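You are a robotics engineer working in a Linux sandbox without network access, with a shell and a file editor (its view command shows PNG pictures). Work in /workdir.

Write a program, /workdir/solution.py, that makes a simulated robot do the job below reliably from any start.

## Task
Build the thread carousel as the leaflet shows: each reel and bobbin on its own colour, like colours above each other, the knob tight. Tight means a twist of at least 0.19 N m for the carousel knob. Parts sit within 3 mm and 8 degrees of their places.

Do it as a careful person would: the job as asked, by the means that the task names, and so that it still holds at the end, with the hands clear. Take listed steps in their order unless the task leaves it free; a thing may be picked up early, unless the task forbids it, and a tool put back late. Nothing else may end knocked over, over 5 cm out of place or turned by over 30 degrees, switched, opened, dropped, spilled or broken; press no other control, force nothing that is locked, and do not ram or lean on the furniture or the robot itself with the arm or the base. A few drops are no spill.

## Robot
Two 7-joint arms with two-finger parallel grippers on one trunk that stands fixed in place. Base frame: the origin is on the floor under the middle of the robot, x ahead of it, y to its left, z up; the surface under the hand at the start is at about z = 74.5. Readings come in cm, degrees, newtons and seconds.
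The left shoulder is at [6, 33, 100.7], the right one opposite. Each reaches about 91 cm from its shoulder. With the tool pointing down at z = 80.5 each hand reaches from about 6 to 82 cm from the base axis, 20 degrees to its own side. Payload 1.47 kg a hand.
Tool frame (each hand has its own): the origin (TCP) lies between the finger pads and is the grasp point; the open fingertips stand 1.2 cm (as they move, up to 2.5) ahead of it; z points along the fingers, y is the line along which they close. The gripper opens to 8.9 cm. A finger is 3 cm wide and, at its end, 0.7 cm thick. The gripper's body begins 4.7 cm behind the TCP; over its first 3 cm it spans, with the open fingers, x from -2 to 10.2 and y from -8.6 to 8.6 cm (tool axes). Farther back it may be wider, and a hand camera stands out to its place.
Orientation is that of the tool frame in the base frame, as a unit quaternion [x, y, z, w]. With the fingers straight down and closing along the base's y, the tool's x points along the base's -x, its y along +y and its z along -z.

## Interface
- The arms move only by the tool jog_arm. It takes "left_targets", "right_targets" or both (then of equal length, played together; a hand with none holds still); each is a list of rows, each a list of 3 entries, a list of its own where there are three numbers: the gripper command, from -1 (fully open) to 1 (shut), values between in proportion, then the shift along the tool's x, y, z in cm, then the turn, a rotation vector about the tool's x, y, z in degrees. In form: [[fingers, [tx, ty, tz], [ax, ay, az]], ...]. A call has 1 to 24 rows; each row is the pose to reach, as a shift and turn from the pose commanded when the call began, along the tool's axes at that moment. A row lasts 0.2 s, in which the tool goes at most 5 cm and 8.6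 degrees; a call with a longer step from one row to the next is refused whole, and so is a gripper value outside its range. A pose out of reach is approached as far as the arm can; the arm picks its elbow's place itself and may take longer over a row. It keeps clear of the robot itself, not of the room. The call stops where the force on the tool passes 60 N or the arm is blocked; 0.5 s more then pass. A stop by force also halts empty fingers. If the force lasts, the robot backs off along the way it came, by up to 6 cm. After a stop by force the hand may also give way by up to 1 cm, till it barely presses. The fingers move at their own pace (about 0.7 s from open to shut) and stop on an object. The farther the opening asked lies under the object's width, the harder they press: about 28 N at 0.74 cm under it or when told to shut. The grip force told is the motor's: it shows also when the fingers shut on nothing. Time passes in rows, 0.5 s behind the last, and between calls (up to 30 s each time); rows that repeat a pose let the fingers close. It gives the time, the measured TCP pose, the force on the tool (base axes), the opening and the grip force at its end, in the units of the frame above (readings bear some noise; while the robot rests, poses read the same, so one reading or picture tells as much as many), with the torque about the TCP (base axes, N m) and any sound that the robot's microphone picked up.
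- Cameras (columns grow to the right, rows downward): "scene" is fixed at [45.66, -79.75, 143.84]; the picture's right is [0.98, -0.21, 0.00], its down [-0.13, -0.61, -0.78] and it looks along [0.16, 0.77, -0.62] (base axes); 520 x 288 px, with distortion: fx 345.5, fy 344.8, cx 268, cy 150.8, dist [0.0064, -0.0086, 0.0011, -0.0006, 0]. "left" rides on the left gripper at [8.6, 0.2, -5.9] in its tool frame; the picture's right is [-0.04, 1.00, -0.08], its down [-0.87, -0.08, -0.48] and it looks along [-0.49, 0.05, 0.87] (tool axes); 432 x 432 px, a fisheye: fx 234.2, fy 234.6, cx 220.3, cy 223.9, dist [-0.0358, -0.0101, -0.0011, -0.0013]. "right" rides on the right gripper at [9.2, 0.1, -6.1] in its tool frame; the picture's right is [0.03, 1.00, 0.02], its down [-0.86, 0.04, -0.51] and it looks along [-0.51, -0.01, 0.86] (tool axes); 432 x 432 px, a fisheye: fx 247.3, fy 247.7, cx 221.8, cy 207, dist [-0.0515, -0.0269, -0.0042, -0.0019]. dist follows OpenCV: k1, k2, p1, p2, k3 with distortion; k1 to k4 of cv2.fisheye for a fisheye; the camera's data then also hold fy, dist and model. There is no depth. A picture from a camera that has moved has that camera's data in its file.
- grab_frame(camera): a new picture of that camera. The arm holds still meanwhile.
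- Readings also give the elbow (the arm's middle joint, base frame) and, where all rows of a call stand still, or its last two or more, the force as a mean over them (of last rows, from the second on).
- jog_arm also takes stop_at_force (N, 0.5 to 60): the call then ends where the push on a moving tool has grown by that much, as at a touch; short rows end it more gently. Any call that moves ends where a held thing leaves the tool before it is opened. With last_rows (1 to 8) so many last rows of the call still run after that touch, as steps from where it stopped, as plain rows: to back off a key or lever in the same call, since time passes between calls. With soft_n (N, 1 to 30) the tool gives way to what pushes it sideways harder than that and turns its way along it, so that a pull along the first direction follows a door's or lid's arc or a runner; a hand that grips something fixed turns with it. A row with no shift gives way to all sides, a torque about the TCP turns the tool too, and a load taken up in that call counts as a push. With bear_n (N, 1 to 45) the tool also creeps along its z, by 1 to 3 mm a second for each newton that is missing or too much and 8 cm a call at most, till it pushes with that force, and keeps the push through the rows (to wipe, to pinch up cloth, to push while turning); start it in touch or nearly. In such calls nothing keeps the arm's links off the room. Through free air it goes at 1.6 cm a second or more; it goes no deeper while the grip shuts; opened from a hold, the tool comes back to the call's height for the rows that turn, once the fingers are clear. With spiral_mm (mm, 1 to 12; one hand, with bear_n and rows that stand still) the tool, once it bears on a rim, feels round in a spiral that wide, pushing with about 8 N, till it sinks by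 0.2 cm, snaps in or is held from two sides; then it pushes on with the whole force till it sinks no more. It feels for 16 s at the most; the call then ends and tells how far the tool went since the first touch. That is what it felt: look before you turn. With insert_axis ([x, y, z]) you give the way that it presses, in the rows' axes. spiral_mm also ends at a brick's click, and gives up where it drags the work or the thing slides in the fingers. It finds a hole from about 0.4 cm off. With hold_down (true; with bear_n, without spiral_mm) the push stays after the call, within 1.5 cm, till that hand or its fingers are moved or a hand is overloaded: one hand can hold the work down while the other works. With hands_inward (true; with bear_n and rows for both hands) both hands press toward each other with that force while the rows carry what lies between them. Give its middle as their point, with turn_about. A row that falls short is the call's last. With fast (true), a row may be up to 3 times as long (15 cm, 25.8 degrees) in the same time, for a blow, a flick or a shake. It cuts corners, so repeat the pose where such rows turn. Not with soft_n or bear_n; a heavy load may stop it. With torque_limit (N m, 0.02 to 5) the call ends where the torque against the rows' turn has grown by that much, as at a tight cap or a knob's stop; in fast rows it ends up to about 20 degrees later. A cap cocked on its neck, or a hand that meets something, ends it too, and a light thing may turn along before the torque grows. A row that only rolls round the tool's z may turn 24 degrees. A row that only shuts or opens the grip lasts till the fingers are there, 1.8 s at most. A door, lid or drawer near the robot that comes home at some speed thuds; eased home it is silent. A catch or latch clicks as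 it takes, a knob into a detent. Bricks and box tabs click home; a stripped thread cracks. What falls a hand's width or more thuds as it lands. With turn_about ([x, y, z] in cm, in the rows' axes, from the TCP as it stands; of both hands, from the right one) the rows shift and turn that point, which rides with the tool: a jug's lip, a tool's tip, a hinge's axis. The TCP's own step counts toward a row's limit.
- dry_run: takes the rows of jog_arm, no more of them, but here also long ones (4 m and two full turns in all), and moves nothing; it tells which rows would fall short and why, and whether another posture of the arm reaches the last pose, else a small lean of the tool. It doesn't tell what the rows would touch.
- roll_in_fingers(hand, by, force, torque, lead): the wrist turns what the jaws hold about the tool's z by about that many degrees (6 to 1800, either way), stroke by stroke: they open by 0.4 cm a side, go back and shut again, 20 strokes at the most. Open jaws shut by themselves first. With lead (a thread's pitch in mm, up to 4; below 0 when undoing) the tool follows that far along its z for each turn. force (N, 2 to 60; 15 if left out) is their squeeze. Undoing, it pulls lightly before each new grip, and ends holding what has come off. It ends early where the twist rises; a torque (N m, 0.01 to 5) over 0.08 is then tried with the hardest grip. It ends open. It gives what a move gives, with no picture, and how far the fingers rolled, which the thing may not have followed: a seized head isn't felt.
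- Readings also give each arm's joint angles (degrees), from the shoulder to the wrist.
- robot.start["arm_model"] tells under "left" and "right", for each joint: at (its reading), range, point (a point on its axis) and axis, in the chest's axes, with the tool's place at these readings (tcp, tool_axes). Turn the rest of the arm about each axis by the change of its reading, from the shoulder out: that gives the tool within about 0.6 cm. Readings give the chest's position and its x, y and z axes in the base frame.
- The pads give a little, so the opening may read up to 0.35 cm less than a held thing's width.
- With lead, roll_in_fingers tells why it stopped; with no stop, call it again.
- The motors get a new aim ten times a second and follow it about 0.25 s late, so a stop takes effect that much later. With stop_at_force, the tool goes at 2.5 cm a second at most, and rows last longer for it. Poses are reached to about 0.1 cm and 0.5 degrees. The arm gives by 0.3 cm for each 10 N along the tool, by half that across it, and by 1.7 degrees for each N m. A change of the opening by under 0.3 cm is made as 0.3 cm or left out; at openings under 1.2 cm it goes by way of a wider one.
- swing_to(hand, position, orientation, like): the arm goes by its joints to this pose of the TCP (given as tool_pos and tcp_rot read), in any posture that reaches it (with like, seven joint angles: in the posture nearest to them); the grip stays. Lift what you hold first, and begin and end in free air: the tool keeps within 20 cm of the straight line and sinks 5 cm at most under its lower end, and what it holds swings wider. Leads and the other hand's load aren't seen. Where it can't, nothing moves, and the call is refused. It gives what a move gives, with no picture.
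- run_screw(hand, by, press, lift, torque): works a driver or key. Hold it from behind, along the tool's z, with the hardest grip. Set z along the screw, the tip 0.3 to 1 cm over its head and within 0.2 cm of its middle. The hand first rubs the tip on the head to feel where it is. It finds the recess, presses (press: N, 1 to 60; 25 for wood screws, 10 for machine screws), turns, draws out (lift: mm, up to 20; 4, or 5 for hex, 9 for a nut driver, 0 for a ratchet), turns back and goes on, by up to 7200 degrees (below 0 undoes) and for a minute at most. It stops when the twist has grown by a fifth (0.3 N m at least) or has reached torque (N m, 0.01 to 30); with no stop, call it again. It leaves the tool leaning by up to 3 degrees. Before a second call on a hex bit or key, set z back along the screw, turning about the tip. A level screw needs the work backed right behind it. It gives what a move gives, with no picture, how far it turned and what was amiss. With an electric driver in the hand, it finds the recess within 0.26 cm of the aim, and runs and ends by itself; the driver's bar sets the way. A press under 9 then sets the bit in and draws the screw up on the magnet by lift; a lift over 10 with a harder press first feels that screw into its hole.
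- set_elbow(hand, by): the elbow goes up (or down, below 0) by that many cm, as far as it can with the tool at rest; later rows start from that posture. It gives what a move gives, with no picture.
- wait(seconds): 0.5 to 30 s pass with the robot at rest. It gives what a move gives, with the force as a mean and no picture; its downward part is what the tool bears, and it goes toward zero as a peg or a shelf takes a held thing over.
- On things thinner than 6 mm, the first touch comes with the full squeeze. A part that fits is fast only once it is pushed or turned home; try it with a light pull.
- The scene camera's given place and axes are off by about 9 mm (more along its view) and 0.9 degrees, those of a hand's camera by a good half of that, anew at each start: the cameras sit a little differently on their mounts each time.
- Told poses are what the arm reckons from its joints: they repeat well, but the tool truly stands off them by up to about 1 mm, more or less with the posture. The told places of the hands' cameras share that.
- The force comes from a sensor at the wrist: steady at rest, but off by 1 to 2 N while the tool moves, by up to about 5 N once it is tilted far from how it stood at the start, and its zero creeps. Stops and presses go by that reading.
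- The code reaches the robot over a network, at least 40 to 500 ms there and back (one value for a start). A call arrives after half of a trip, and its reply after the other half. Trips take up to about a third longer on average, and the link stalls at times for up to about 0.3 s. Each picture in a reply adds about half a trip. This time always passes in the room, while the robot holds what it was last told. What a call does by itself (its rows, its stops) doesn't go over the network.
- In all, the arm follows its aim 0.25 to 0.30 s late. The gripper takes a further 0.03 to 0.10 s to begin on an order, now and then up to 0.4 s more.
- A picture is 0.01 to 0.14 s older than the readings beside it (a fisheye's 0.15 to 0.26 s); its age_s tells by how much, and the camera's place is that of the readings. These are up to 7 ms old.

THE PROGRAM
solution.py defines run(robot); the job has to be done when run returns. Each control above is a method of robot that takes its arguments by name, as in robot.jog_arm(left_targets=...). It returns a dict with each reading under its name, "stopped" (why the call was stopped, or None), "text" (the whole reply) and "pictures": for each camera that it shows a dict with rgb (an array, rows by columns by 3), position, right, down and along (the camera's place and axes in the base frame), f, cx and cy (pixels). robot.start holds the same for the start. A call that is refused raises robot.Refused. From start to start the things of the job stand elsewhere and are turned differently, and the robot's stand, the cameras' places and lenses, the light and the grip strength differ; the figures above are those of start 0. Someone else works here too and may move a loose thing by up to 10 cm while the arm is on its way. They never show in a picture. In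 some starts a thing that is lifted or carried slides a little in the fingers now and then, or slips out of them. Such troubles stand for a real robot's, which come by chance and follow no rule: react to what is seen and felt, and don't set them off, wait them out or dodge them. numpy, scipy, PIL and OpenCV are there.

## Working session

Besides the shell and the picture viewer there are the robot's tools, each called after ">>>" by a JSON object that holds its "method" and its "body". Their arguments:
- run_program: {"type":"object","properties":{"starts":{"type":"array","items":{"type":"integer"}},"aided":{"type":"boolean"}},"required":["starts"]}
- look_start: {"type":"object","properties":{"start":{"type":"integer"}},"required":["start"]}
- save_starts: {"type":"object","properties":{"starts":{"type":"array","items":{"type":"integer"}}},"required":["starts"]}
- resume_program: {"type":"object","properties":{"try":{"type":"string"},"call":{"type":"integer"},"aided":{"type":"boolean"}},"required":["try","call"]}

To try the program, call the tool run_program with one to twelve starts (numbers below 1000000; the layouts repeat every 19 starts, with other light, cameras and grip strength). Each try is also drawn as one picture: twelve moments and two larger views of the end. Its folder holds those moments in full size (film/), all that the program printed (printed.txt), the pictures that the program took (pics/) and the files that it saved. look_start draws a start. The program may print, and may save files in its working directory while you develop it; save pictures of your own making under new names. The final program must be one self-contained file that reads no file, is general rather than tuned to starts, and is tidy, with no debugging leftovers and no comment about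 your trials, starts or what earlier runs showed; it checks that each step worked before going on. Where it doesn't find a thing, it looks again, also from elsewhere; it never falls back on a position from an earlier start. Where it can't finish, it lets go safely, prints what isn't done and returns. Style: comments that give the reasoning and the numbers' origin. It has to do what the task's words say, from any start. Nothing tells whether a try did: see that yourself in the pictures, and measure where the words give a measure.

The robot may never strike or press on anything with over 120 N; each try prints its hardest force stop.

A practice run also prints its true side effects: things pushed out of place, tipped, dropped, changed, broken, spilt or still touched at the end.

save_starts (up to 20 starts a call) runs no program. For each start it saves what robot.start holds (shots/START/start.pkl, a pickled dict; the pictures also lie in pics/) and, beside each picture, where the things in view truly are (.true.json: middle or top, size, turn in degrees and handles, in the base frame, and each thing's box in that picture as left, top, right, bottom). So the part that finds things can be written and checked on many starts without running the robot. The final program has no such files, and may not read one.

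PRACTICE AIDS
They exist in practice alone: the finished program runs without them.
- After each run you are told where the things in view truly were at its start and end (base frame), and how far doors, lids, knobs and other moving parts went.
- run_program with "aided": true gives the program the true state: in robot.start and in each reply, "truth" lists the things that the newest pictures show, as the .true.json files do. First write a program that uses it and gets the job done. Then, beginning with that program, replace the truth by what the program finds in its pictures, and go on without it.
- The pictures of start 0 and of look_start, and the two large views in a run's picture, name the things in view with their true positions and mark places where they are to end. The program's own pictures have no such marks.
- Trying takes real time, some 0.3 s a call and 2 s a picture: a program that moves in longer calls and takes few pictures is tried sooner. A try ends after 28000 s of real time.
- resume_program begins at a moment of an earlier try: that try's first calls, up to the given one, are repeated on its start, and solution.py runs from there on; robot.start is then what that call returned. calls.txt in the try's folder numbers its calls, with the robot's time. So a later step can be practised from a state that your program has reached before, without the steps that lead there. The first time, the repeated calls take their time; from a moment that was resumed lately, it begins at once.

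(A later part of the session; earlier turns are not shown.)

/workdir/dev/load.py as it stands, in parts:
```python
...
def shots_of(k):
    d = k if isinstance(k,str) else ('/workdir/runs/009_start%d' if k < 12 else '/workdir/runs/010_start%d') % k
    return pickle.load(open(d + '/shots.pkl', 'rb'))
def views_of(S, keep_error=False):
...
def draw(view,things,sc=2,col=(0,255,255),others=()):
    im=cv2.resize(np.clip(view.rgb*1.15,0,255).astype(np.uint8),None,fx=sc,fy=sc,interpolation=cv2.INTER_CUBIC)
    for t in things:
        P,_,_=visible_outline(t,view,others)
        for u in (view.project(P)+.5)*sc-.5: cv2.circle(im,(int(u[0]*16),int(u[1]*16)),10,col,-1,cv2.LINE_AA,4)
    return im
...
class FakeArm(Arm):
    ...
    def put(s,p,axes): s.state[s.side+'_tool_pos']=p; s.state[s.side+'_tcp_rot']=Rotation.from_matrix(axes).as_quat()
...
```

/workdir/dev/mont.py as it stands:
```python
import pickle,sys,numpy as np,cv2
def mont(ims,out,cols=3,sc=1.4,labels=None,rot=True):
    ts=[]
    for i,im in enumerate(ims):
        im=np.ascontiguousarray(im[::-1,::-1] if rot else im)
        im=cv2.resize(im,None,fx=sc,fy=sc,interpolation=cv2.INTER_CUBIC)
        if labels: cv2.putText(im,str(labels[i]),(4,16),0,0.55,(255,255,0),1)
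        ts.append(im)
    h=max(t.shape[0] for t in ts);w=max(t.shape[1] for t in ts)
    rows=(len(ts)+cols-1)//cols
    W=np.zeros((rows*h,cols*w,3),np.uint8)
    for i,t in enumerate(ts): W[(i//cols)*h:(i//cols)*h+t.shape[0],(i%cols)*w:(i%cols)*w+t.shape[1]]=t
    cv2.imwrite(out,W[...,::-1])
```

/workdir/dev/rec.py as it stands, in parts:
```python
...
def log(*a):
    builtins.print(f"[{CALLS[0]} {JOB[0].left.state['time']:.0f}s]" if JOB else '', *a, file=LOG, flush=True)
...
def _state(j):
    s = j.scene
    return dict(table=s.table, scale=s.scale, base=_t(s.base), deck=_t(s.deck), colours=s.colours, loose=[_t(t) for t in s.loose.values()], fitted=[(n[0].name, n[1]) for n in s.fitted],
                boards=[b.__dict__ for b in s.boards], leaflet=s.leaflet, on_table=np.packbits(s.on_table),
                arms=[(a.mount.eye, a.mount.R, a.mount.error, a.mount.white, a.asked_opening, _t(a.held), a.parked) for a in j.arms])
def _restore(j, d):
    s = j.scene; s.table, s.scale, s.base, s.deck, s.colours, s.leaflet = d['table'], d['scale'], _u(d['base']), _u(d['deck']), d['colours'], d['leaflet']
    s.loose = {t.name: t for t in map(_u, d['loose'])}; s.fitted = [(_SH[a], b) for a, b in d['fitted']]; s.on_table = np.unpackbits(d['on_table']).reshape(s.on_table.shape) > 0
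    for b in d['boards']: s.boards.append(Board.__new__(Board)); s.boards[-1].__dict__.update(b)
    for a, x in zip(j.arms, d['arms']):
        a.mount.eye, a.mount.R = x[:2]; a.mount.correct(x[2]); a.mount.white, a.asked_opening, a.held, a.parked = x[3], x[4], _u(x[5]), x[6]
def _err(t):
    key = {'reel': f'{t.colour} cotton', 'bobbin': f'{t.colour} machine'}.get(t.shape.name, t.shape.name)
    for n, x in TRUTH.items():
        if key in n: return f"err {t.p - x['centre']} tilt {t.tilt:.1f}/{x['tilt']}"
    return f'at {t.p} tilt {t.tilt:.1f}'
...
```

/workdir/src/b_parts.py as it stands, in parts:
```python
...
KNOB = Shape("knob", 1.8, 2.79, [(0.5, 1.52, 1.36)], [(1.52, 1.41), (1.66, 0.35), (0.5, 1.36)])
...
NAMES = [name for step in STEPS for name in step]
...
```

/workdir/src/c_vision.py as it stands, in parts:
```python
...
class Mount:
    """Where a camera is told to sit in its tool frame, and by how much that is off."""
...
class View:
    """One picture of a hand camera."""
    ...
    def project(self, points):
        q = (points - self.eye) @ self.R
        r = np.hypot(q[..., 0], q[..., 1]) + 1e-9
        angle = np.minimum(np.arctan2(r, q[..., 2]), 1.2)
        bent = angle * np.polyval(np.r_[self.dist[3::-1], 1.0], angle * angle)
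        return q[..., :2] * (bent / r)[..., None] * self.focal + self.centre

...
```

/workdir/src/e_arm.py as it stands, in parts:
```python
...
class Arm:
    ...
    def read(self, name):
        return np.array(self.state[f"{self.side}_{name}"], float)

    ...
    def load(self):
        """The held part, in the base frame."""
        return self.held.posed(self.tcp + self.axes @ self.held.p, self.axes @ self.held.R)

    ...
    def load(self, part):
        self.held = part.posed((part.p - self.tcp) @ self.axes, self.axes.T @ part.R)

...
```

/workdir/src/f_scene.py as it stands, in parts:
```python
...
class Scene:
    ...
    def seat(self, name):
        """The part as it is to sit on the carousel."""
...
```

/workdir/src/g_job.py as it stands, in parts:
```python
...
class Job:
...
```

View /workdir/runs/011_start0/film.png

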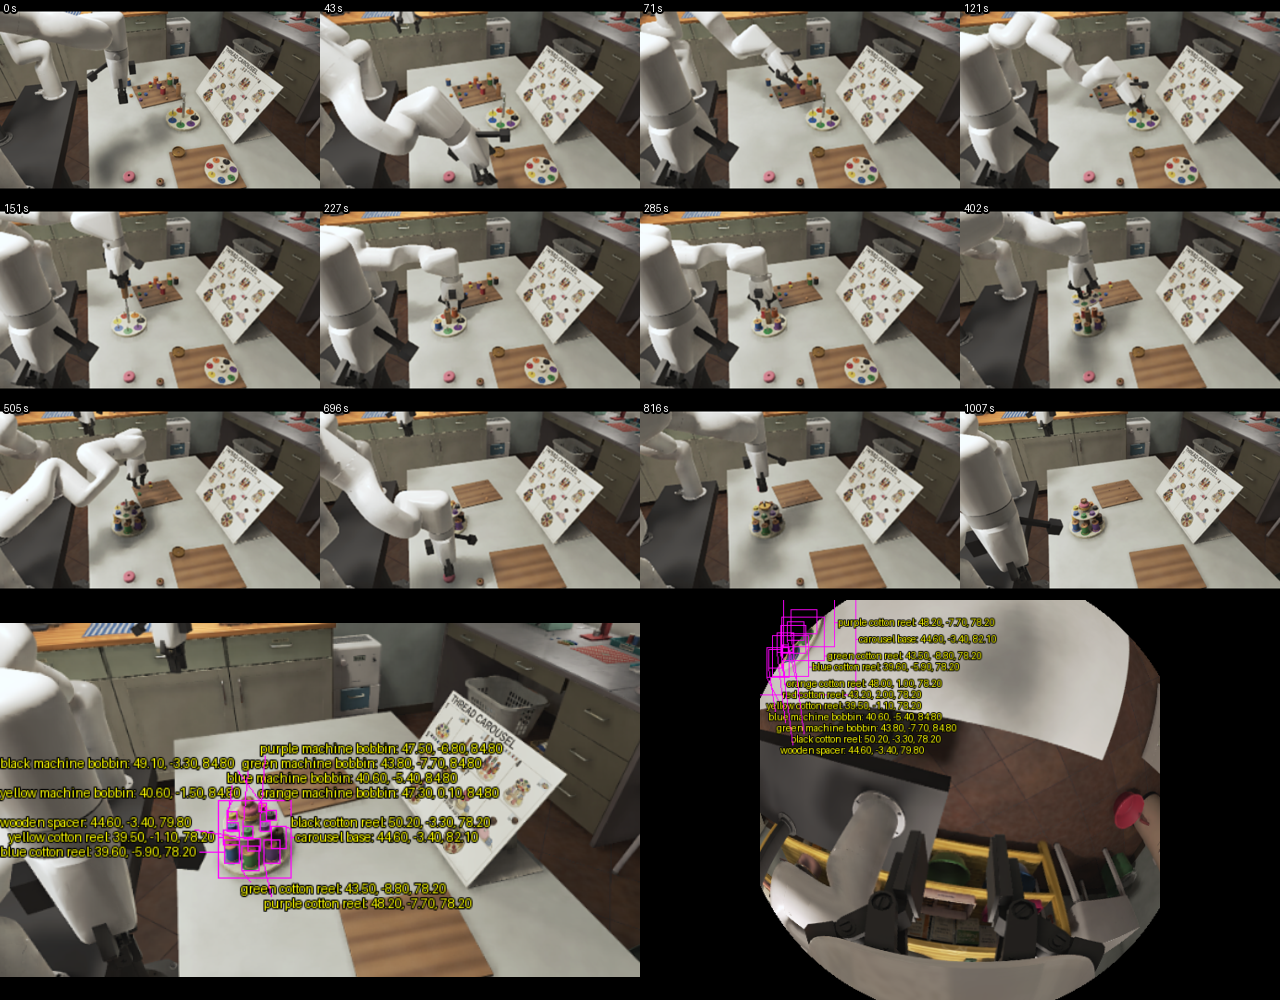

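```bash
cd /workdir; wc runs/011_start0/log.txt; grep -v "survey.scan\|look_from.travel\| look " runs/011_start0/log.txt | head -95 | cut -c1-190
```

```text
  608 10678 55558 runs/011_start0/log.txt
[1 3s]    l travel.park [ 29.98  46.03 104.48] h-102 l0 w8.88 F [-0.1 -0.1 -0.2] Tz 0.0 el 122 j7 -102 
[27 51s]  add deck 0.89 [ 76.88 -36.19  76.49] at [ 76.88 -36.19  76.49] tilt 0.0
[27 51s]  add dish 0.55 [ 63.58 -24.62  75.81] at [ 63.58 -24.62  75.81] tilt 0.0
[27 51s]  add cushion 0.69 [ 43.2  -31.5   75.59] at [ 43.2  -31.5   75.59] tilt 0.0
[27 51s]  add knob 0.75 [ 53.7  -36.04  75.39] at [ 53.7  -36.04  75.39] tilt 0.0
[28 58s]    r travel.park [ 29.94 -46.08 104.4 ] h-29 l0 w8.88 F [ 0.1 -0.2 -0.2] Tz 0.0 el 126 j7 0 
[52 100s]  add spacer 0.57 [73.99 14.77 78.97] err [-0.11 -0.13 -0.03] tilt 0.0/0
[52 100s]  add blue reel 0.82 [47.95 32.95 76.59] err [-0.05  0.05 -0.11] tilt 0.0/0
[52 100s]  add red reel 0.70 [66.01 18.36 77.39] err [-0.09 -0.04 -0.11] tilt 0.0/0
[52 100s]  add purple reel 0.68 [65.1  24.21 77.39] err [-0.1  -0.09 -0.11] tilt 0.0/0
[52 100s]  add orange reel 0.67 [64.19 30.03 77.39] err [-0.01 -0.07 -0.11] tilt 0.0/0
[52 100s]  add black reel 0.66 [76.34 28.36 76.59] err [ 0.04 -0.14 -0.11] tilt 0.0/0
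[52 100s]  add yellow reel 0.64 [73.52 34.59 76.59] err [ 0.02 -0.11 -0.11] tilt 0.0/0
[52 100s]  add green reel 0.61 [72.16 26.9  77.39] err [-0.04 -0.1  -0.11] tilt 0.0/0
[52 100s]  add yellow bobbin 0.74 [60.36 26.33 75.78] err [-0.04 -0.07 -0.02] tilt 0.0/0
[52 100s]  add blue bobbin 0.69 [56.54 19.12 75.78] err [-0.06 -0.08 -0.02] tilt 0.0/0
[52 100s]  add orange bobbin 0.67 [48.37 20.7  74.98] err [-0.03 -0.   -0.12] tilt 0.0/0
[52 100s]  add black bobbin 0.67 [53.49 27.01 75.78] err [-0.01  0.01 -0.02] tilt 0.0/0
[52 100s]  add green bobbin 0.61 [53.15 20.13 75.78] err [-0.05 -0.07 -0.02] tilt 0.0/0
[52 100s]  add purple bobbin 0.57 [52.98 14.59 75.78] err [-0.12 -0.01 -0.02] tilt 0.0/0
[52 100s]  add red bobbin 0.54 [60.74 30.33 75.78] err [ 0.04 -0.07 -0.02] tilt 0.0/0
[53 114s]    l draw_base_near.travel [65.25 -0.61 88.41] h-35 l45 w5.01 F [-0.5  0.7  0.4] Tz -0.03 el 122 j7 -78 
[54 114s]  track base 1 sc 0.93 moved [0.03 0.07 0.01] 0.1 err [ 0.02 -0.05 -0.12] tilt 0.0/0
[55 119s]    l draw_base_near.move [70.59 -4.12 82.21] h-35 l45 w5.01 F [-0.4  0.7  0.2] Tz -0.06 el 115 j7 -76 
[56 120s]    l draw_base_near.jaws [70.57 -4.11 82.31] h-35 l45 w1.2 F [-0.4  0.4  0.7] Tz -0.07 el 114 j7 -76 
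[57 122s]    l draw_base_near.move [70.57 -4.12 82.31] h-35 l45 w1.2 F [-0.5  0.9 -1.6] Tz -0.2 el 115 j7 -76 
[58 126s]    l draw_base_near.move [44.47 -2.09 82.22] h-35 l44 w0.96 F [-0.2  0.5 -9.5] Tz -0.05 el 125 j7 -119 
[59 127s]    l draw_base_near.move [44.49 -2.14 82.25] h-35 l45 w0.96 F [-0.4  0.4 -9.5] Tz -0.02 el 125 j7 -119 
[60 130s]    l draw_base_near.jaws [44.63 -2.23 82.08] h-35 l45 w4.95 F [-0.6  0.9  0.6] Tz -0.05 el 124 j7 -119 
[61 131s]    l draw_base_near.move [40.29  0.83 87.52] h-35 l45 w4.95 F [-0.1  0.9  0.2] Tz -0.08 el 128 j7 -129 
[63 134s]  track base 1 sc 0.08 moved [-0.17  0.29  0.  ] 0.4 err [-0.55  0.5  -0.11] tilt 0.0/0
[63 134s]  track base 1 sc 0.93 moved [0.01 0.02 0.01] 0.6 err [-0.06 -0.07 -0.11] tilt 0.0/0
[63 134s] PART spacer
[64 139s]    l pick.travel [73.94 14.77 87.44] h-38 l5 w4.44 F [-0.1  0.   0. ] Tz 0.0 el 111 j7 -43 
[65 139s]  track spacer 1 sc 0.50 moved [0.01 0.11 0.  ] -0.0 err [-0.09 -0.03 -0.03] tilt 0.0/0
[66 143s]    l pick.lower [73.96 14.92 83.4 ] h-38 l5 w4.44 F [-0.1 -0.1  0.3] Tz -0.01 el 110 j7 -46 
[67 143s]  track spacer 1 sc 0.59 moved [0.03 0.02 0.02] 0.0 err [-0.06 -0.01 -0.01] tilt 0.0/0
[67 143s]  track spacer 2 sc 0.54 moved [ 0.05 -0.01  0.06] 0.0 err [-0.05 -0.04  0.02] tilt 0.0/0
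[68 145s]    l pick.jaws [73.97 14.93 83.43] h-38 l5 w2.67 F [-0.3 -0.5  0.4] Tz 0.0 el 110 j7 -46 
[69 149s]    l insert.travel [ 45.5   -3.02 102.76] h-37 l5 w2.67 F [ 0.   0.  -0.4] Tz -0.01 el 123 j7 -24 
[70 149s]  load sc 0.71 [-0.31  0.01  4.4 ] err [-0.05  0.02 -0.05] tilt 0.2/0 | sc 0.71 [-0.33  0.01  4.42] err [-0.07  0.03 -0.07] tilt 0.0/0
[70 149s]  track base 1 sc 0.93 moved [-0.03 -0.07  0.01] -0.0 err [-0.09 -0.14 -0.1 ] tilt 0.0/0
[71 151s]    l insert.move [45.36 -2.83 98.96] h-37 l5 w2.67 F [-0.2 -0.1 -0.2] Tz 0.0 el 122 j7 -26 
[72 151s]  load sc 0.64 [-0.32  0.02  4.41] err [-0.08  0.   -0.06] tilt 0.3/0 | sc 0.65 [-0.35  0.02  4.45] err [-0.1   0.02 -0.1 ] tilt 0.5/0
[72 151s]  track base 2 sc 0.94 moved [-0.    0.03  0.04] 0.0 err [-0.09 -0.11 -0.06] tilt 0.0/0
[73 152s]    l insert.move [45.39 -2.89 98.16] h-37 l5 w2.67 F [0.3 0.  0. ] Tz -0.01 el 122 j7 -26 
[74 157s]    l push_home.lower [45.4  -2.8  93.72] h-37 l5 w2.67 F [-0.2 -0.2 -0.3] Tz 0.0 el 121 j7 -28 
[75 163s]    l push_home.lower [45.33 -2.84 88.88] h-37 l5 w2.67 F [ 0.2  0.3 -0.5] Tz 0.0 el 120 j7 -31 
[76 167s]    l push_home.lower [45.41 -2.83 85.32] h-37 l5 w2.67 F [ 0.3 -0.1 -0.3] Tz -0.01 el 119 j7 -32 
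[77 169s]    l let_go.jaws [45.42 -2.83 85.33] h-37 l5 w3.36 F [ 0.1 -0.1  0. ] Tz -0.01 el 119 j7 -32 
[78 170s]    l let_go.move [45.4  -2.84 89.33] h-37 l5 w3.36 F [0. 0. 0.] Tz -0.02 el 120 j7 -30 
[79 170s] PART blue reel
[80 177s]    l pick.travel [47.88 32.94 83.93] h-37 l0 w4.77 F [-0.1 -0.2 -0.1] Tz -0.01 el 124 j7 -71 
[81 177s]  track blue reel 1 sc 0.85 moved [-0.06 -0.02  0.01] 0.0 err [-0.12  0.03 -0.1 ] tilt 0.0/0
[82 181s]    l pick.lower [47.92 32.89 79.72] h-37 l0 w4.77 F [ 0.1 -0.3  0. ] Tz -0.01 el 123 j7 -74 
[83 181s]  track blue reel 1 sc 0.71 moved [0.03 0.   0.02] 0.0 err [-0.09  0.03 -0.08] tilt 0.0/0
[83 181s]  track blue reel 2 sc 0.78 moved [ 0.05 -0.03  0.05] 0.0 err [-0.07  0.   -0.05] tilt 0.0/0
[84 183s]    l pick.jaws [47.93 32.9  79.73] h-37 l0 w2.88 F [-0.1 -0.4  0. ] Tz 0.0 el 123 j7 -74 
[85 188s]    l insert.travel [40.31 -5.68 89.17] h-119 l0 w2.88 F [-0.1 -0.4 -0.1] Tz -0.01 el 123 j7 -97 
[86 188s]  load sc 0.60 [0.06 0.02 3.09] err [-0.05 -0.01 -0.02] tilt 0.8/0 | sc 0.68 [-0.03  0.01  3.11] err [ 0.    0.06 -0.04] tilt 5.6/0
[86 188s]  track base 1 sc 0.92 moved [-0.    0.03 -0.04] -0.1 err [-0.09 -0.09 -0.1 ] tilt 0.0/0
[87 190s]    l insert.move [40.58 -5.56 85.38] h-119 l1 w2.88 F [ 0.  -0.1 -0.1] Tz -0.01 el 123 j7 -99 
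[88 190s]  load sc 0.65 [0.07 0.03 3.08] err [-0.1  -0.03  0.  ] tilt 0.4/0 | sc 0.66 [0.   0.03 3.08] err [-0.06  0.03 -0.  ] tilt 5.0/0
[88 190s]  track base 2 sc 0.91 moved [ 0.03  0.03 -0.08] 0.0 err [-0.06 -0.06 -0.18] tilt 0.0/0
[89 191s]    l insert.move [40.72 -5.46 84.79] h-119 l1 w2.88 F [ 0.  -0.2  0. ] Tz 0.0 el 122 j7 -101 
[90 194s]    l push_home.lower [40.59 -5.53 82.56] h-119 l1 w2.88 F [-0.1 -0.1 -0.3] Tz 0.0 el 122 j7 -101 
[91 196s]    l let_go.jaws [40.59 -5.54 82.56] h-119 l1 w3.69 F [-0.1  0.  -0.2] Tz -0.01 el 122 j7 -101 
[92 197s]    l let_go.move [40.57 -5.53 86.54] h-119 l1 w3.69 F [-0.3 -0.2 -0.3] Tz -0.01 el 123 j7 -99 
[93 197s] PART orange reel
[94 205s]    l pick.travel [64.11 30.03 84.51] h-120 l0 w4.8 F [ 0.1 -0.1 -0.2] Tz 0.0 el 119 j7 -143 
[95 205s]  track orange reel 1 sc 0.62 moved [ 0.01  0.08 -0.  ] -0.0 err [ 0.01  0.01 -0.11] tilt 0.0/0
[96 208s]    l pick.lower [64.22 30.17 80.57] h-120 l0 w4.8 F [ 0.3  0.1 -0.4] Tz 0.0 el 118 j7 -145 
[97 208s]  track orange reel 1 sc 0.71 moved [-0.01 -0.02  0.01] 0.0 err [-0.01 -0.01 -0.1 ] tilt 0.0/0
[97 208s]  track orange reel 2 sc 0.66 moved [-0.01 -0.02  0.02] 0.0 err [-0.   -0.01 -0.09] tilt 0.0/0
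[98 210s]    l pick.jaws [64.23 30.16 80.6 ] h-120 l0 w2.91 F [ 0.2 -0.2 -0.1] Tz 0.0 el 118 j7 -145 
[99 216s]    l insert.travel [51.03  6.03 88.03] h55 l0 w2.91 F [ 0.   0.1 -0.5] Tz 0.0 el 114 j7 46 
[100 218s]    l insert.travel [48.65  1.71 89.18] h87 l0 w2.91 F [ 0.2 -0.1  0.2] Tz 0.0 el 113 j7 82 
[101 218s]  load sc 0.52 [0.11 0.   3.17] err [-0.05  0.01  0.01] tilt 0.2/0 | sc 0.54 [0.21 0.01 3.06] err [-0.04  0.1   0.12] tilt 0.5/0
[101 218s]  track base 1 sc 0.87 moved [-0.01 -0.03  0.04] 0.1 err [-0.07 -0.09 -0.14] tilt 0.0/0
[102 220s]    l insert.move [48.7   1.62 85.39] h87 l0 w2.91 F [ 0.1 -0.2 -0.4] Tz -0.01 el 111 j7 82 
[103 220s]  load sc 0.50 [ 0.06 -0.03  3.14] err [-0.03 -0.03 -0.05] tilt 0.9/0 | sc 0.50 [ 0.13 -0.03  3.07] err [-0.03  0.03  0.02] tilt 1.0/0
[103 220s]  track base 2 sc 0.90 moved [0.01 0.03 0.09] 0.1 err [-0.06 -0.06 -0.04] tilt 0.0/0
[104 221s]    l insert.move [48.64  1.73 84.73] h87 l1 w2.91 F [ 0.  -0.1 -0.4] Tz 0.0 el 112 j7 81 
[105 226s]    l push_home.lower [48.7   1.73 81.42] h87 l1 w2.91 F [ 0.  -0.3  0.6] Tz 0.0 el 110 j7 80 stopped in row 21 (left hand): the force on the tool changed by as much as was asked
[106 227s]    l let_go.jaws [48.7   1.73 81.42] h87 l1 w3.6 F [-0.1 -0.3 -0.1] Tz 0.0 el 110 j7 80 
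[107 229s]    l let_go.move [48.74  1.7  85.45] h87 l1 w3.6 F [0.1 0.3 0. ] Tz -0.01 el 112 j7 81 
[108 229s] PART purple reel
[109 235s]    l pick.travel [65.03 24.23 84.53] h82 l0 w4.71 F [-0.1 -0.3 -0.3] Tz -0.01 el 111 j7 56 
[110 235s]  track purple reel 1 sc 0.68 moved [ 0.03 -0.02  0.01] -0.0 err [ 0.03 -0.11 -0.1 ] tilt 0.0/0
[111 239s]    l pick.lower [65.17 24.27 80.61] h82 l0 w4.71 F [ 0.  -0.2 -0.3] Tz 0.01 el 109 j7 55 
[112 239s]  track purple reel 1 sc 0.68 moved [ 0.    0.01 -0.01] -0.0 err [ 0.03 -0.11 -0.11] tilt 0.0/0
[112 239s]  track purple reel 2 sc 0.68 moved [ 0.   -0.   -0.01] -0.0 err [ 0.03 -0.11 -0.11] tilt 0.0/0
[113 240s]    l pick.jaws [65.18 24.26 80.63] h82 l0 w2.97 F [ 0.3 -0.1  0. ] Tz 0.0 el 109 j7 55 
[114 246s]    l insert.travel [49.26 -7.19 89.37] h-79 l0 w2.97 F [ 0.4  0.  -0.3] Tz 0.0 el 118 j7 -64 
[115 248s]    l insert.travel [49.27 -7.07 89.47] h-79 l0 w2.97 F [ 0.3 -0.2 -0.3] Tz 0.0 el 118 j7 -64 
```

```bash
cd /workdir && cat > lg.sh <<'E'
#!/bin/sh
# lg.sh run from to
awk -v a=$2 -v b=$3 '{n=substr($1,2)+0; if(n>=a&&n<=b)print}' /workdir/runs/$1/log.txt | sed -E 's/stopped in row [0-9]+ \((left|right) hand\): //; s/the force on the tool changed by as much as was asked/TOUCH/; s/ +/ /g; s/\[ /[/g; s/ \]/]/g; s/ j7 -?[0-9]+//; s/Tz -?0\.0[01]? //; s/ [0-9]+s\]/]/'| cut -c1-210
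E
chmod +x lg.sh; grep PART runs/011_start0/log.txt | tr '\n' ' '; echo; grep -c spiral runs/011_start0/log.txt; grep spiral runs/011_start0/log.txt | cut -c1-12 | tr '\n' ' '; echo; n=$(grep "PART deck" runs/011_start0/log.txt | head -1| cut -d' ' -f1 | tr -d '['); ./lg.sh 011_start0 $n $((n+34)) | grep -v " look "
```

```text
[63 134s] PART spacer [79 170s] PART blue reel [93 197s] PART orange reel [108 229s] PART purple reel [123 258s] PART red reel [138 286s] PART yellow reel [153 317s] PART green reel [167 344s] PART black reel [183 376s] PART deck [199 413s] PART purple bobbin [213 441s] PART orange bobbin [227 469s] PART blue bobbin [242 499s] PART green bobbin [257 528s] PART black bobbin [272 558s] PART yellow bobbin [286 583s] PART red bobbin [303 631s] PART dish [310 648s] PART dish [334 692s] PART cushion [370 804s] PART cushion [384 827s] PART knob 
8
[179 372s]   [299 626s]   [330 688s]   [346 731s]   [352 743s]   [354 762s]   [364 792s]   [396 853s]   
[183] PART deck
[184] l travel.park [30.05 46. 104.59] h38 l1 w3.69 F [0.3 -0.4 0.] el 122 
[185] r pick.travel [76.88 -36.19 83.37] h-30 l0 w4.89 F [0.1 0.1 -0.3] Tz 0.02 el 110 
[186] track deck 1 sc 0.95 moved [0.04 0.04 0.05] -0.1 at [76.92 -36.15 76.54] tilt 0.0
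[187] r pick.lower [76.93 -36.17 78.81] h-30 l0 w4.89 F [0.2 -0.2 -0.3] Tz 0.02 el 109 
[188] track deck 1 sc 0.87 moved [0.04 0. 0.06] -0.0 at [76.96 -36.15 76.6] tilt 0.0
[188] track deck 2 sc 0.90 moved [0.04 -0.01 0.07] 0.0 at [76.96 -36.16 76.6] tilt 0.0
[189] r pick.jaws [76.94 -36.17 78.85] h-30 l0 w3.09 F [0. -0.3 0.] Tz 0.03 el 109 
[190] r insert.travel [42.44 4.8 98.05] h-67 l0 w3.09 F [0. 0. -1.3] Tz 0.02 el 129 
[191] load sc 0.83 [0.09 0.04 2.28] at [42.44 4.7 95.77] tilt 0.7 | sc 0.84 [0.08 0.04 2.29] at [42.44 4.7 95.76] tilt 0.7
[191] track base 1 sc 0.81 moved [-0.04 -0.06 0.01] 0.2 err [-0.13 -0.13 -0.07] tilt 0.0/0
[192] r insert.move [45.36 -2.87 94.22] h-67 l1 w3.09 F [0. 0.2 -1.2] Tz 0.02 el 129 
[193] load sc 0.82 [0.03 0.04 2.29] at [45.34 -2.89 91.93] tilt 0.2 | sc 0.82 [0.03 0.04 2.29] at [45.34 -2.89 91.93] tilt 0.3
[193] track base 2 sc 0.83 moved [0. 0.01 0.13] 0.0 err [-0.12 -0.12 0.06] tilt 0.0/0
[194] r insert.move [45.36 -2.92 93.53] h-66 l0 w3.09 F [0.1 -0.1 -1.1] Tz 0.04 el 129 
[195] r push_home.lower [45.48 -2.88 89.11] h-66 l1 w3.09 F [0.2 -0.2 -1.3] Tz 0.03 el 129 
[196] r push_home.lower [45.43 -2.86 87.18] h-67 l1 w3.09 F [0.2 -0.2 -0.1] Tz 0.03 el 128 TOUCH
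[197] r let_go.jaws [45.43 -2.86 87.18] h-67 l1 w3.81 F [0.3 -0.2 -0.3] Tz 0.03 el 128 
[198] r let_go.move [45.4 -2.83 91.24] h-67 l1 w3.81 F [0. -0.2 -0.3] Tz 0.02 el 129 
[199] PART purple bobbin
[200] r pick.travel [52.99 14.55 83.34] h-90 l0 w3.81 F [0.2 0. -0.3] Tz 0.03 el 116 
[201] track purple bobbin 1 sc 0.86 moved [0.04 0.03 0.] 0.0 err [-0.08 0.02 -0.02] tilt 0.0/0
[202] r pick.lower [53.06 14.57 78.09] h-90 l0 w3.81 F [-0.1 -0.2 -0.4] Tz 0.02 el 114 
[203] track purple bobbin 1 sc 0.71 moved [0.02 0.07 0.] 0.0 err [-0.06 0.09 -0.02] tilt 0.0/0
[203] track purple bobbin 2 sc 0.77 moved [-0. -0.07 0.13] 0.0 err [-0.08 -0.06 0.11] tilt 0.0/0
[204] r pick.jaws [53.04 14.58 78.01] h-90 l0 w1.92 F [-0.1 0. -0.1] Tz 0.03 el 114 
[205] r insert.travel [48.21 -6.11 93.44] h-54 l0 w1.92 F [0. 0. -0.6] Tz 0.03 el 129 
[206] load sc 0.64 [-0.02 0.03 2.11] err [-0.01 -0.02 0.03] tilt 0.2/0 | sc 0.68 [-0.21 0.02 2.3] err [-0.12 0.14 -0.16] tilt 1.2/0
[206] track deck 1 sc 0.91 moved [0.04 0.03 0.02] -0.3 at [45.42 -2.88 84.89] tilt 0.0
[207] r insert.move [48.31 -6.17 89.64] h-54 l0 w1.92 F [0. -0.3 -0.5] Tz 0.02 el 129 
[208] load sc 0.70 [-0.04 -0.01 2.12] err [0. -0.04 0.02] tilt 0.1/0 | sc 0.70 [-0.17 -0.01 2.24] err [-0.07 0.07 -0.1] tilt 1.1/0
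[208] track deck 2 sc 0.87 moved [0.03 -0.01 0.04] -0.1 at [45.45 -2.89 84.92] tilt 0.0
[209] r insert.move [48.5 -6.17 89.] h-54 l0 w1.92 F [0.1 0.1 -0.3] Tz 0.03 el 128 
[210] r push_home.lower [48.43 -6.17 86.89] h-54 l0 w1.92 F [0.6 -0.2 1.3] Tz 0.02 el 128 
[211] r let_go.jaws [48.38 -6.19 86.85] h-54 l0 w2.73 F [0. -0.2 -0.6] Tz 0.03 el 128 
[212] r let_go.move [48.43 -6.21 90.8] h-54 l0 w2.73 F [0. -0.1 -0.5] Tz 0.02 el 129 
[213] PART orange bobbin
[214] r pick.travel [48.32 20.77 83.38] h-0 l0 w3.84 F [0.1 -0.1 -0.4] Tz 0.03 el 114 
[215] track orange bobbin 1 sc 0.89 moved [-0.05 -0.01 0.] 0.0 err [-0.08 -0.01 -0.12] tilt 0.0/0
[216] r pick.lower [48.3 20.64 77.22] h-0 l0 w3.84 F [0.1 -0.1 -0.4] Tz 0.02 el 112 
[217] track orange bobbin 1 sc 0.80 moved [-0.05 0.01 0.01] 0.0 err [-0.13 -0. -0.11] tilt 0.0/0
[217] track orange bobbin 2 sc 0.85 moved [0.1 0. 0.15] -0.0 err [0.02 -0.01 0.03] tilt 0.0/0
```

```bash
cd /workdir && ./lg.sh 011_start0 174 180 | grep -v " look "; ./lg.sh 011_start0 294 300 | grep -v " look "; ./lg.sh 011_start0 305 356 | grep -v " look \|look_from\|pick\.\(trav\|low\)";  ./lg.sh 011_start0 386 404 | grep -v " look "
```

```text
[174] load sc 0.62 [-0.26 0.02 3.12] err [-0.2 0.09 -0.13] tilt 0.4/0 | sc 0.67 [-0.33 0.01 3.2] err [-0.25 0.12 -0.21] tilt 0.9/0
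[174] track base 1 sc 0.83 moved [-0.11 -0. 0.01] 0.1 err [-0.12 -0.04 -0.13] tilt 0.0/0
[175] l insert.move [51.16 -2.66 85.41] h-28 l0 w2.97 F [0.2 -0.2 -0.3] Tz -0.02 el 116 
[176] load sc 0.54 [-0.2 0.02 3.14] err [-0.2 0.01 -0.03] tilt 0.4/1 | sc 0.56 [-0.26 0.02 3.2] err [-0.25 0.04 -0.09] tilt 0.6/1
[176] track base 2 sc 0.85 moved [0.03 -0.02 0.05] -0.1 err [-0.09 -0.07 -0.08] tilt 0.0/0
[177] l insert.move [51.19 -2.53 84.69] h-28 l1 w2.97 F [0.1 -0.3 -0.2] el 115 
[178] l push_home.lower [51.18 -2.64 84.17] h-28 l1 w2.97 F [0.5 -0.3 0.3] el 115 TOUCH
[179] l insert.push_home [51.12 -2.43 81.26] h-28 l1 w2.97 F [-0.7 -0.6 0.6] el 114 bear_n=5 spiral_mm=3 the left tool went since the first touch: [-0.09, 0.23, -2.91] | it sank and bears again, or is held from
[180] l push_home.lower [51.13 -2.46 81.25] h-28 l1 w2.97 F [-0.1 -0.6 2.4] el 114 
[294] load sc 0.34 [-0.07 0.02 2.19] err [0.06 -0.03 -0.04] tilt 0.4/1 | sc 0.43 [-0.31 -0. 2.42] err [0.11 -0.26 -0.27] tilt 0.7/1
[294] track deck 1 sc 0.86 moved [0.1 -0. 0.] 0.4 at [45.45 -2.89 84.8] tilt 0.0
[295] l insert.move [44.25 1.52 89.71] h107 l0 w2.01 F [0.2 -0.2 -0.2] el 115 
[296] load sc 0.37 [-0.08 -0.02 2.2] err [-0.03 -0.05 0.01] tilt 0.7/0 | sc 0.42 [-0.32 -0. 2.43] err [0.06 -0.28 -0.22] tilt 1.1/0
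[296] track deck 2 sc 0.84 moved [0.01 0.01 0.01] -0.0 at [45.46 -2.89 84.81] tilt 0.0
[297] l insert.move [44.24 1.47 89.01] h107 l1 w2.01 F [0.3 -0.8 -0.2] el 115 
[298] l push_home.lower [44.3 1.41 88.01] h107 l0 w2.01 F [-0.1 0.3 -0.5] el 115 TOUCH
[299] l insert.push_home [44.35 1.44 86.79] h107 l1 w1.95 F [-1.3 3.6 3.9] Tz -0.03 el 116 bear_n=5 spiral_mm=3 the left tool went since the first touch: [0.03, 0.01, -0.2]
[300] l push_home.lower [44.37 1.43 86.8] h107 l0 w1.95 F [-1.1 3.9 4.2] el 116 
[306] track dish 1 sc 0.63 moved [-0.13 0. 0.01] 0.0 at [63.45 -24.61 75.82] tilt 0.0
[308] track dish 1 sc 0.52 moved [0.04 0.09 -0.01] -0.0 at [63.49 -24.52 75.81] tilt 0.0
[308] track dish 2 sc 0.58 moved [-0.02 0. 0.06] 0.0 at [63.43 -24.61 75.88] tilt 0.0
[309] r pick.jaws [63.45 -24.62 77.81] h-135 l0 w5.13 F [0.1 -0.1 -0.1] el 122 
[310] r insert.travel [59.22 -19.69 83.88] h-130 l0 w3.99 F [-0.1 -0.5 -0.1] el 125 the held thing left the tool
[310] PRINT The dish: the way was blocked: the held thing left the tool; the commanded pose is now the measured one
[310] PART dish
[318] add dish 0.48 [63.13 -24.39 75.74] at [63.13 -24.39 75.74] tilt 0.0
[320] track dish 1 sc 0.62 moved [0.05 -0. -0.01] -0.0 at [63.17 -24.4 75.72] tilt 0.0
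[322] track dish 1 sc 0.73 moved [-0.11 -0. -0.] -0.0 at [63.07 -24.4 75.72] tilt 0.0
[322] track dish 2 sc 0.64 moved [-0.09 -0.01 0.01] -0.0 at [63.09 -24.41 75.73] tilt 0.0
[323] r pick.jaws [63.21 -24.45 77.73] h7 l0 w5.16 F [0.3 0.2 -0.1] el 121 
[324] r insert.travel [45.53 -2.87 97.15] h7 l0 w5.16 F [0.3 0. -1.3] el 129 
[325] load sc 0.80 [-0.16 0.02 2.01] at [45.38 -2.92 95.14] tilt 0.8 | sc 0.80 [-0.15 0.03 2.] at [45.39 -2.92 95.14] tilt 1.2
[325] track deck 1 sc 0.81 moved [0.25 -0.04 0.04] 2.1 at [45.71 -2.93 84.85] tilt 0.0
[326] r insert.move [45.89 -2.86 93.51] h7 l1 w5.16 F [0.1 0.2 -1.2] el 129 
[327] load sc 0.74 [-0.14 0. 2.] at [45.72 -2.88 91.51] tilt 0.1 | sc 0.73 [-0.09 0. 1.95] at [45.78 -2.88 91.56] tilt 0.5
[327] track deck 2 sc 0.83 moved [0.05 0.03 0.16] -0.1 at [45.76 -2.91 85.02] tilt 0.0
[328] r insert.move [45.91 -2.85 92.74] h7 l1 w5.16 F [0.3 -0.1 -1.3] el 129 
[329] r push_home.lower [45.98 -2.92 92.08] h7 l1 w5.16 F [0.1 -0.1 -0.1] el 128 TOUCH
[330] r insert.push_home [45.8 -2.82 88.47] h7 l1 w5.16 F [0.4 -0.2 0.] el 128 bear_n=5 spiral_mm=3 the right tool went since the first touch: [-0.21, 0.07, -3.61] | it sank and bears again, or is held from two
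[331] r push_home.lower [45.85 -2.81 88.53] h7 l1 w5.16 F [0.1 0.1 -1.1] el 128 
[332] r let_go.jaws [45.85 -2.81 88.53] h7 l1 w5.88 F [0.1 0.2 -0.3] el 128 
[333] r let_go.move [45.84 -2.83 92.55] h7 l1 w5.88 F [0.2 0.2 -0.3] el 128 
[334] PART cushion
[336] track cushion 1 sc 0.57 moved [-0.01 -0.01 -0.] 0.0 at [43.2 -31.52 75.58] tilt 0.0
[338] track cushion 1 sc 0.61 moved [-0.01 -0.03 0.03] 0.0 at [43.19 -31.55 75.62] tilt 0.0
[338] track cushion 2 sc 0.61 moved [0.09 -0.02 0.13] 0.0 at [43.28 -31.53 75.72] tilt 0.0
[339] r pick.jaws [43.2 -31.51 77.73] h7 l0 w4.23 F [0.3 0. -0.3] el 130 
[340] r insert.travel [45.5 -2.87 97.72] h8 l0 w4.17 F [0.1 0.1 -0.5] el 129 
[341] load sc 0.51 [0.09 0.01 2.01] at [45.59 -2.88 95.71] tilt 0.4 | sc 0.61 [0.1 0.01 1.94] at [45.61 -2.88 95.78] tilt 3.9
[341] track deck 1 sc 0.75 moved [0. 0.02 -0.] -0.0 at [45.76 -2.88 85.01] tilt 0.0
[342] r insert.move [45.52 -2.87 93.92] h8 l4 w4.17 F [0.4 0.2 -0.4] el 129 
[343] load sc 0.59 [0.08 -0.01 1.94] at [45.74 -2.82 91.99] tilt 0.2 | sc 0.58 [0.09 -0.01 1.93] at [45.75 -2.82 92.] tilt 0.5
[343] track deck 2 sc 0.79 moved [-0.01 0.01 -0.04] 0.0 at [45.75 -2.88 84.98] tilt 0.0
[344] r insert.move [45.53 -2.93 93.25] h8 l4 w4.17 F [0.3 0.2 -0.4] el 129 
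[345] r push_home.lower [45.61 -2.84 89.75] h8 l4 w4.17 F [0.6 0.1 -0.1] el 129 TOUCH
[346] r insert.push_home [45.23 -2.94 89.66] h7 l3 w4.17 F [-2.9 -4.8 5.7] el 129 bear_n=5 spiral_mm=3 the right tool went since the first touch: [-0.35, -0.09, -0.06]
[347] r insert.move [45.29 -2.75 93.73] h8 l4 w4.17 F [0.2 0.1 -0.5] el 129 
[348] r insert.move [45.51 -2.91 93.97] h8 l4 w4.17 F [0.1 0. -0.5] el 129 
[349] load sc 0.57 [0.1 0.03 1.95] at [45.75 -2.9 92.03] tilt 0.2 | sc 0.58 [0.04 0.03 2.] at [45.7 -2.91 91.97] tilt 0.2
[349] track deck 2 sc 0.54 moved [-0.27 -0.03 -0.08] -0.3 at [45.49 -2.91 84.9] tilt 0.0
[350] r insert.move [45.24 -2.89 93.2] h8 l4 w4.17 F [0.3 -0.2 -0.5] el 129 
[351] r push_home.lower [45.24 -2.96 92.78] h8 l4 w4.17 F [0.1 0.2 -0.5] el 129 TOUCH
[352] r insert.push_home [45.31 -2.98 89.72] h8 l3 w4.17 F [-0.1 -0.1 0.9] el 129 bear_n=5 spiral_mm=3 the right tool went since the first touch: [0.04, -0.02, -1.87] | it sank and bears again, or is held from 
[353] r push_home.lower [45.26 -2.95 89.75] h8 l4 w4.17 F [0.3 0.1 0.4] el 129 TOUCH
[354] r insert.push_home [44.76 -3. 89.69] h9 l4 w4.17 F [1.3 -2.7 5.5] el 129 bear_n=5 spiral_mm=3 the right tool went since the first touch: [-0.49, -0.05, -0.04]
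[355] r insert.move [44.59 -2.9 93.57] h8 l4 w4.17 F [0.3 0.1 -0.3] el 130 
[356] r insert.move [45.27 -2.93 94.03] h7 l4 w4.17 F [0.1 0.2 -0.2] el 129 
[386] track knob 1 sc 0.71 moved [-0.01 0. -0.01] -0.0 at [53.69 -36.04 75.38] tilt 0.0
[387] r pick.lower [53.73 -36.05 77.55] h7 l0 w4.56 F [0.3 0.1 -0.3] el 126 
[388] track knob 1 sc 0.52 moved [0. -0.01 -0.01] -0.0 at [53.69 -36.04 75.37] tilt 0.0
[388] track knob 2 sc 0.61 moved [-0.07 -0.01 -0.09] -0.0 at [53.62 -36.04 75.29] tilt 0.0
[389] r pick.jaws [53.74 -36.05 77.56] h7 l0 w2.79 F [0.3 0. -0.2] el 126 
[390] r insert.travel [44.79 -3.43 97.94] h7 l0 w2.79 F [0.3 0.2 -0.5] el 130 
[391] load sc 0.43 [-0.12 -0.09 2.28] at [44.65 -3.34 95.66] tilt 0.2 | sc 0.47 [-0.32 -0.08 2.48] at [44.45 -3.38 95.46] tilt 0.4
[391] track deck 1 sc 0.78 moved [-0.02 0.01 0.] -0.0 at [44.71 -3.43 84.96] tilt 0.0
[392] r insert.move [44.82 -3.53 94.08] h7 l0 w2.79 F [0.2 0.1 -0.5] el 129 
[393] load sc 0.53 [-0.21 -0.04 2.29] at [44.61 -3.51 91.79] tilt 0.7 | sc 0.56 [-0.43 -0.04 2.5] at [44.39 -3.54 91.58] tilt 0.8
[393] track deck 2 sc 0.79 moved [0.01 -0.01 -0.01] -0.0 at [44.71 -3.44 84.95] tilt 0.0
[394] r insert.move [44.98 -3.46 93.44] h7 l1 w2.79 F [0.4 0. -0.5] el 129 
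[395] r push_home.lower [44.97 -3.45 92.67] h7 l1 w2.79 F [0.2 0.2 0.1] el 129 TOUCH
[396] r insert.push_home [44.57 -3.44 92.04] h7 l1 w2.76 F [0.8 -0.2 -0.3] el 129 bear_n=5 spiral_mm=3 the right tool went since the first touch: [-0.44, 0.01, -0.66] | it sank and bears again, or is held from 
[397] r push_home.lower [44.57 -3.44 92.04] h7 l1 w2.76 F [0.3 -0.2 -0.9] el 129 TOUCH
[398] r fit_part.tighten [44.56 -3.41 91.73] h-113 l0 w4.17 F [0.3 0.2 -0.6] el 129 hand=right by=1800 torque=0.26 lead=1.25 fingers rolled: 1020.0 | strokes: 7
[398] PRINT roll None -0.3100000000000023 1020.0
[399] r fit_part.tighten [44.58 -3.43 91.55] h-114 l0 w4.17 F [0.5 0.1 -0.4] el 129 hand=right by=1800 torque=0.26 lead=1.25 fingers rolled: 900.0 | strokes: 6
[399] PRINT roll None -0.4900000000000091 900.0
[400] r fit_part.tighten [44.62 -3.41 91.49] h80 l1 w4.17 F [0.3 0.1 -0.3] el 129 hand=right by=1800 torque=0.26 lead=1.25 fingers rolled: 40.0 | strokes: 2 | stopped: the twist at the wrist rose to the torque 
[400] PRINT roll the twist at the wrist rose to the torque asked for -0.5500000000000114 40.0
[401] r let_go.jaws [44.62 -3.41 91.5] h80 l1 w3.48 F [0.3 0. -0.3] el 129 
[402] r let_go.move [44.57 -3.42 95.53] h80 l1 w3.45 F [0.4 0. -0.2] el 129 
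[404] r run.park [29.89 -46.02 104.31] h14 l0 w3.48 F [0.2 -0.1 -0.2] el 126 
[404] PRINT The carousel is built.
```

```bash
cd /workdir && ./lg.sh 011_start0 375 383 | grep -v " look "; cat >> dev/load.py <<'E'
_src=open('/workdir/dev/rec.py').read(); exec(_src[_src.index('_SH ='):_src.index('def _err')])
class Run:
    def __init__(s,name):
        s.dir='/workdir/runs/'+name; s.S=pickle.load(open(s.dir+'/shots.pkl','rb'))
        s.files=sorted([f for f in glob.glob(s.dir+'/pics/*.png') if not os.path.basename(f).startswith('000')],key=lambda f:int(os.path.basename(f).split('_')[0]))[-len(s.S):]
    def at(s,call): return next(i for i,x in enumerate(s.S) if x['call']>=call)
    def get(s,i):
        x=s.S[i]; j=Job.__new__(Job); j.scene=Scene(); j.left,j.right=j.arms=[FakeArm('left'),FakeArm('right')]
        for a in j.arms: a.mount=Mount.__new__(Mount)
        _restore(j,x['state']); A=j.left if x['side']=='left' else j.right
        v=View(dict(x['pic'],rgb=cv2.imread(s.files[i])[...,::-1]),A.mount,x['opening']); A.put(v.tcp,v.axes); A.state[A.side+'_opening']=x['opening']
        v.tag,v.call,v.truth=x['tag'],x['call'],x['truth']; j.failed={n:[] for n in NAMES}
        if A.held: v.load_=A.load
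        return j,A,v
def crop(v,things,centre,half=55,sc=4,others=()):
    im=draw(v,things,sc,others=others); u=(v.project(centre)*sc).astype(int); h=half*sc
    return cv2.copyMakeBorder(im,h,h,h,h,0)[max(u[1],0):max(u[1],0)+2*h,max(u[0],0):max(u[0],0)+2*h]
E
cat > /tmp/t.py <<'E'
exec(open('/workdir/dev/load.py').read())
R=Run('011_start0'); ims=[];L=[]
for c in (72,88,176,208,296,327,343,393,388,383,403,333):
    j,A,v=R.get(R.at(c)); t=A.load if A.held else j.scene.loose.get((KNOB,None)) if c==388 else j.scene.seat(j.scene.fitted[-1])
    ims.append(crop(v,[t],t.p,half=56 )); L.append(f'{c} {v.tag}')
mont(ims,'/tmp/m.png',cols=4,sc=1,labels=L)
E
python /tmp/t.py
```

```text
[375] r pick.jaws [51.36 -26.52 77.77] h7 l0 w4.17 F [0.3 0.1 -0.1] el 127 
[376] r insert.travel [44.66 -3.1 97.92] h7 l0 w4.17 F [0.2 0.1 -0.5] el 130 
[377] load sc 0.53 [0.18 0. 2.04] at [44.84 -3.07 95.88] tilt 0.3 | sc 0.60 [0.18 -0. 1.99] at [44.83 -3.06 95.93] tilt 4.0
[377] track deck 1 sc 0.70 moved [-0.2 -0.43 0.01] -1.7 at [44.72 -3.41 84.99] tilt 0.0
[378] r insert.move [44.57 -3.39 94.08] h7 l0 w4.17 F [0. 0. -0.4] el 129 
[379] load sc 0.56 [0.17 0.05 2.02] at [44.74 -3.41 92.06] tilt 1.3 | sc 0.60 [0.18 0.05 2.02] at [44.75 -3.41 92.06] tilt 3.5
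[379] track deck 2 sc 0.78 moved [0.01 -0.03 -0.03] -0.0 at [44.72 -3.44 84.96] tilt 0.0
[380] r insert.move [44.49 -3.38 93.36] h8 l1 w4.17 F [0.2 0. -0.4] el 130 
[381] r push_home.lower [44.53 -3.41 89.7] h7 l1 w4.17 F [0.1 -0.1 0.4] el 129 TOUCH
[382] r let_go.jaws [44.51 -3.51 89.7] h7 l1 w4.95 F [0.2 0.2 -0.3] el 129 
[383] r let_go.move [44.51 -3.46 93.69] h7 l1 w4.95 F [0.1 0.1 -0.3] el 130 
```

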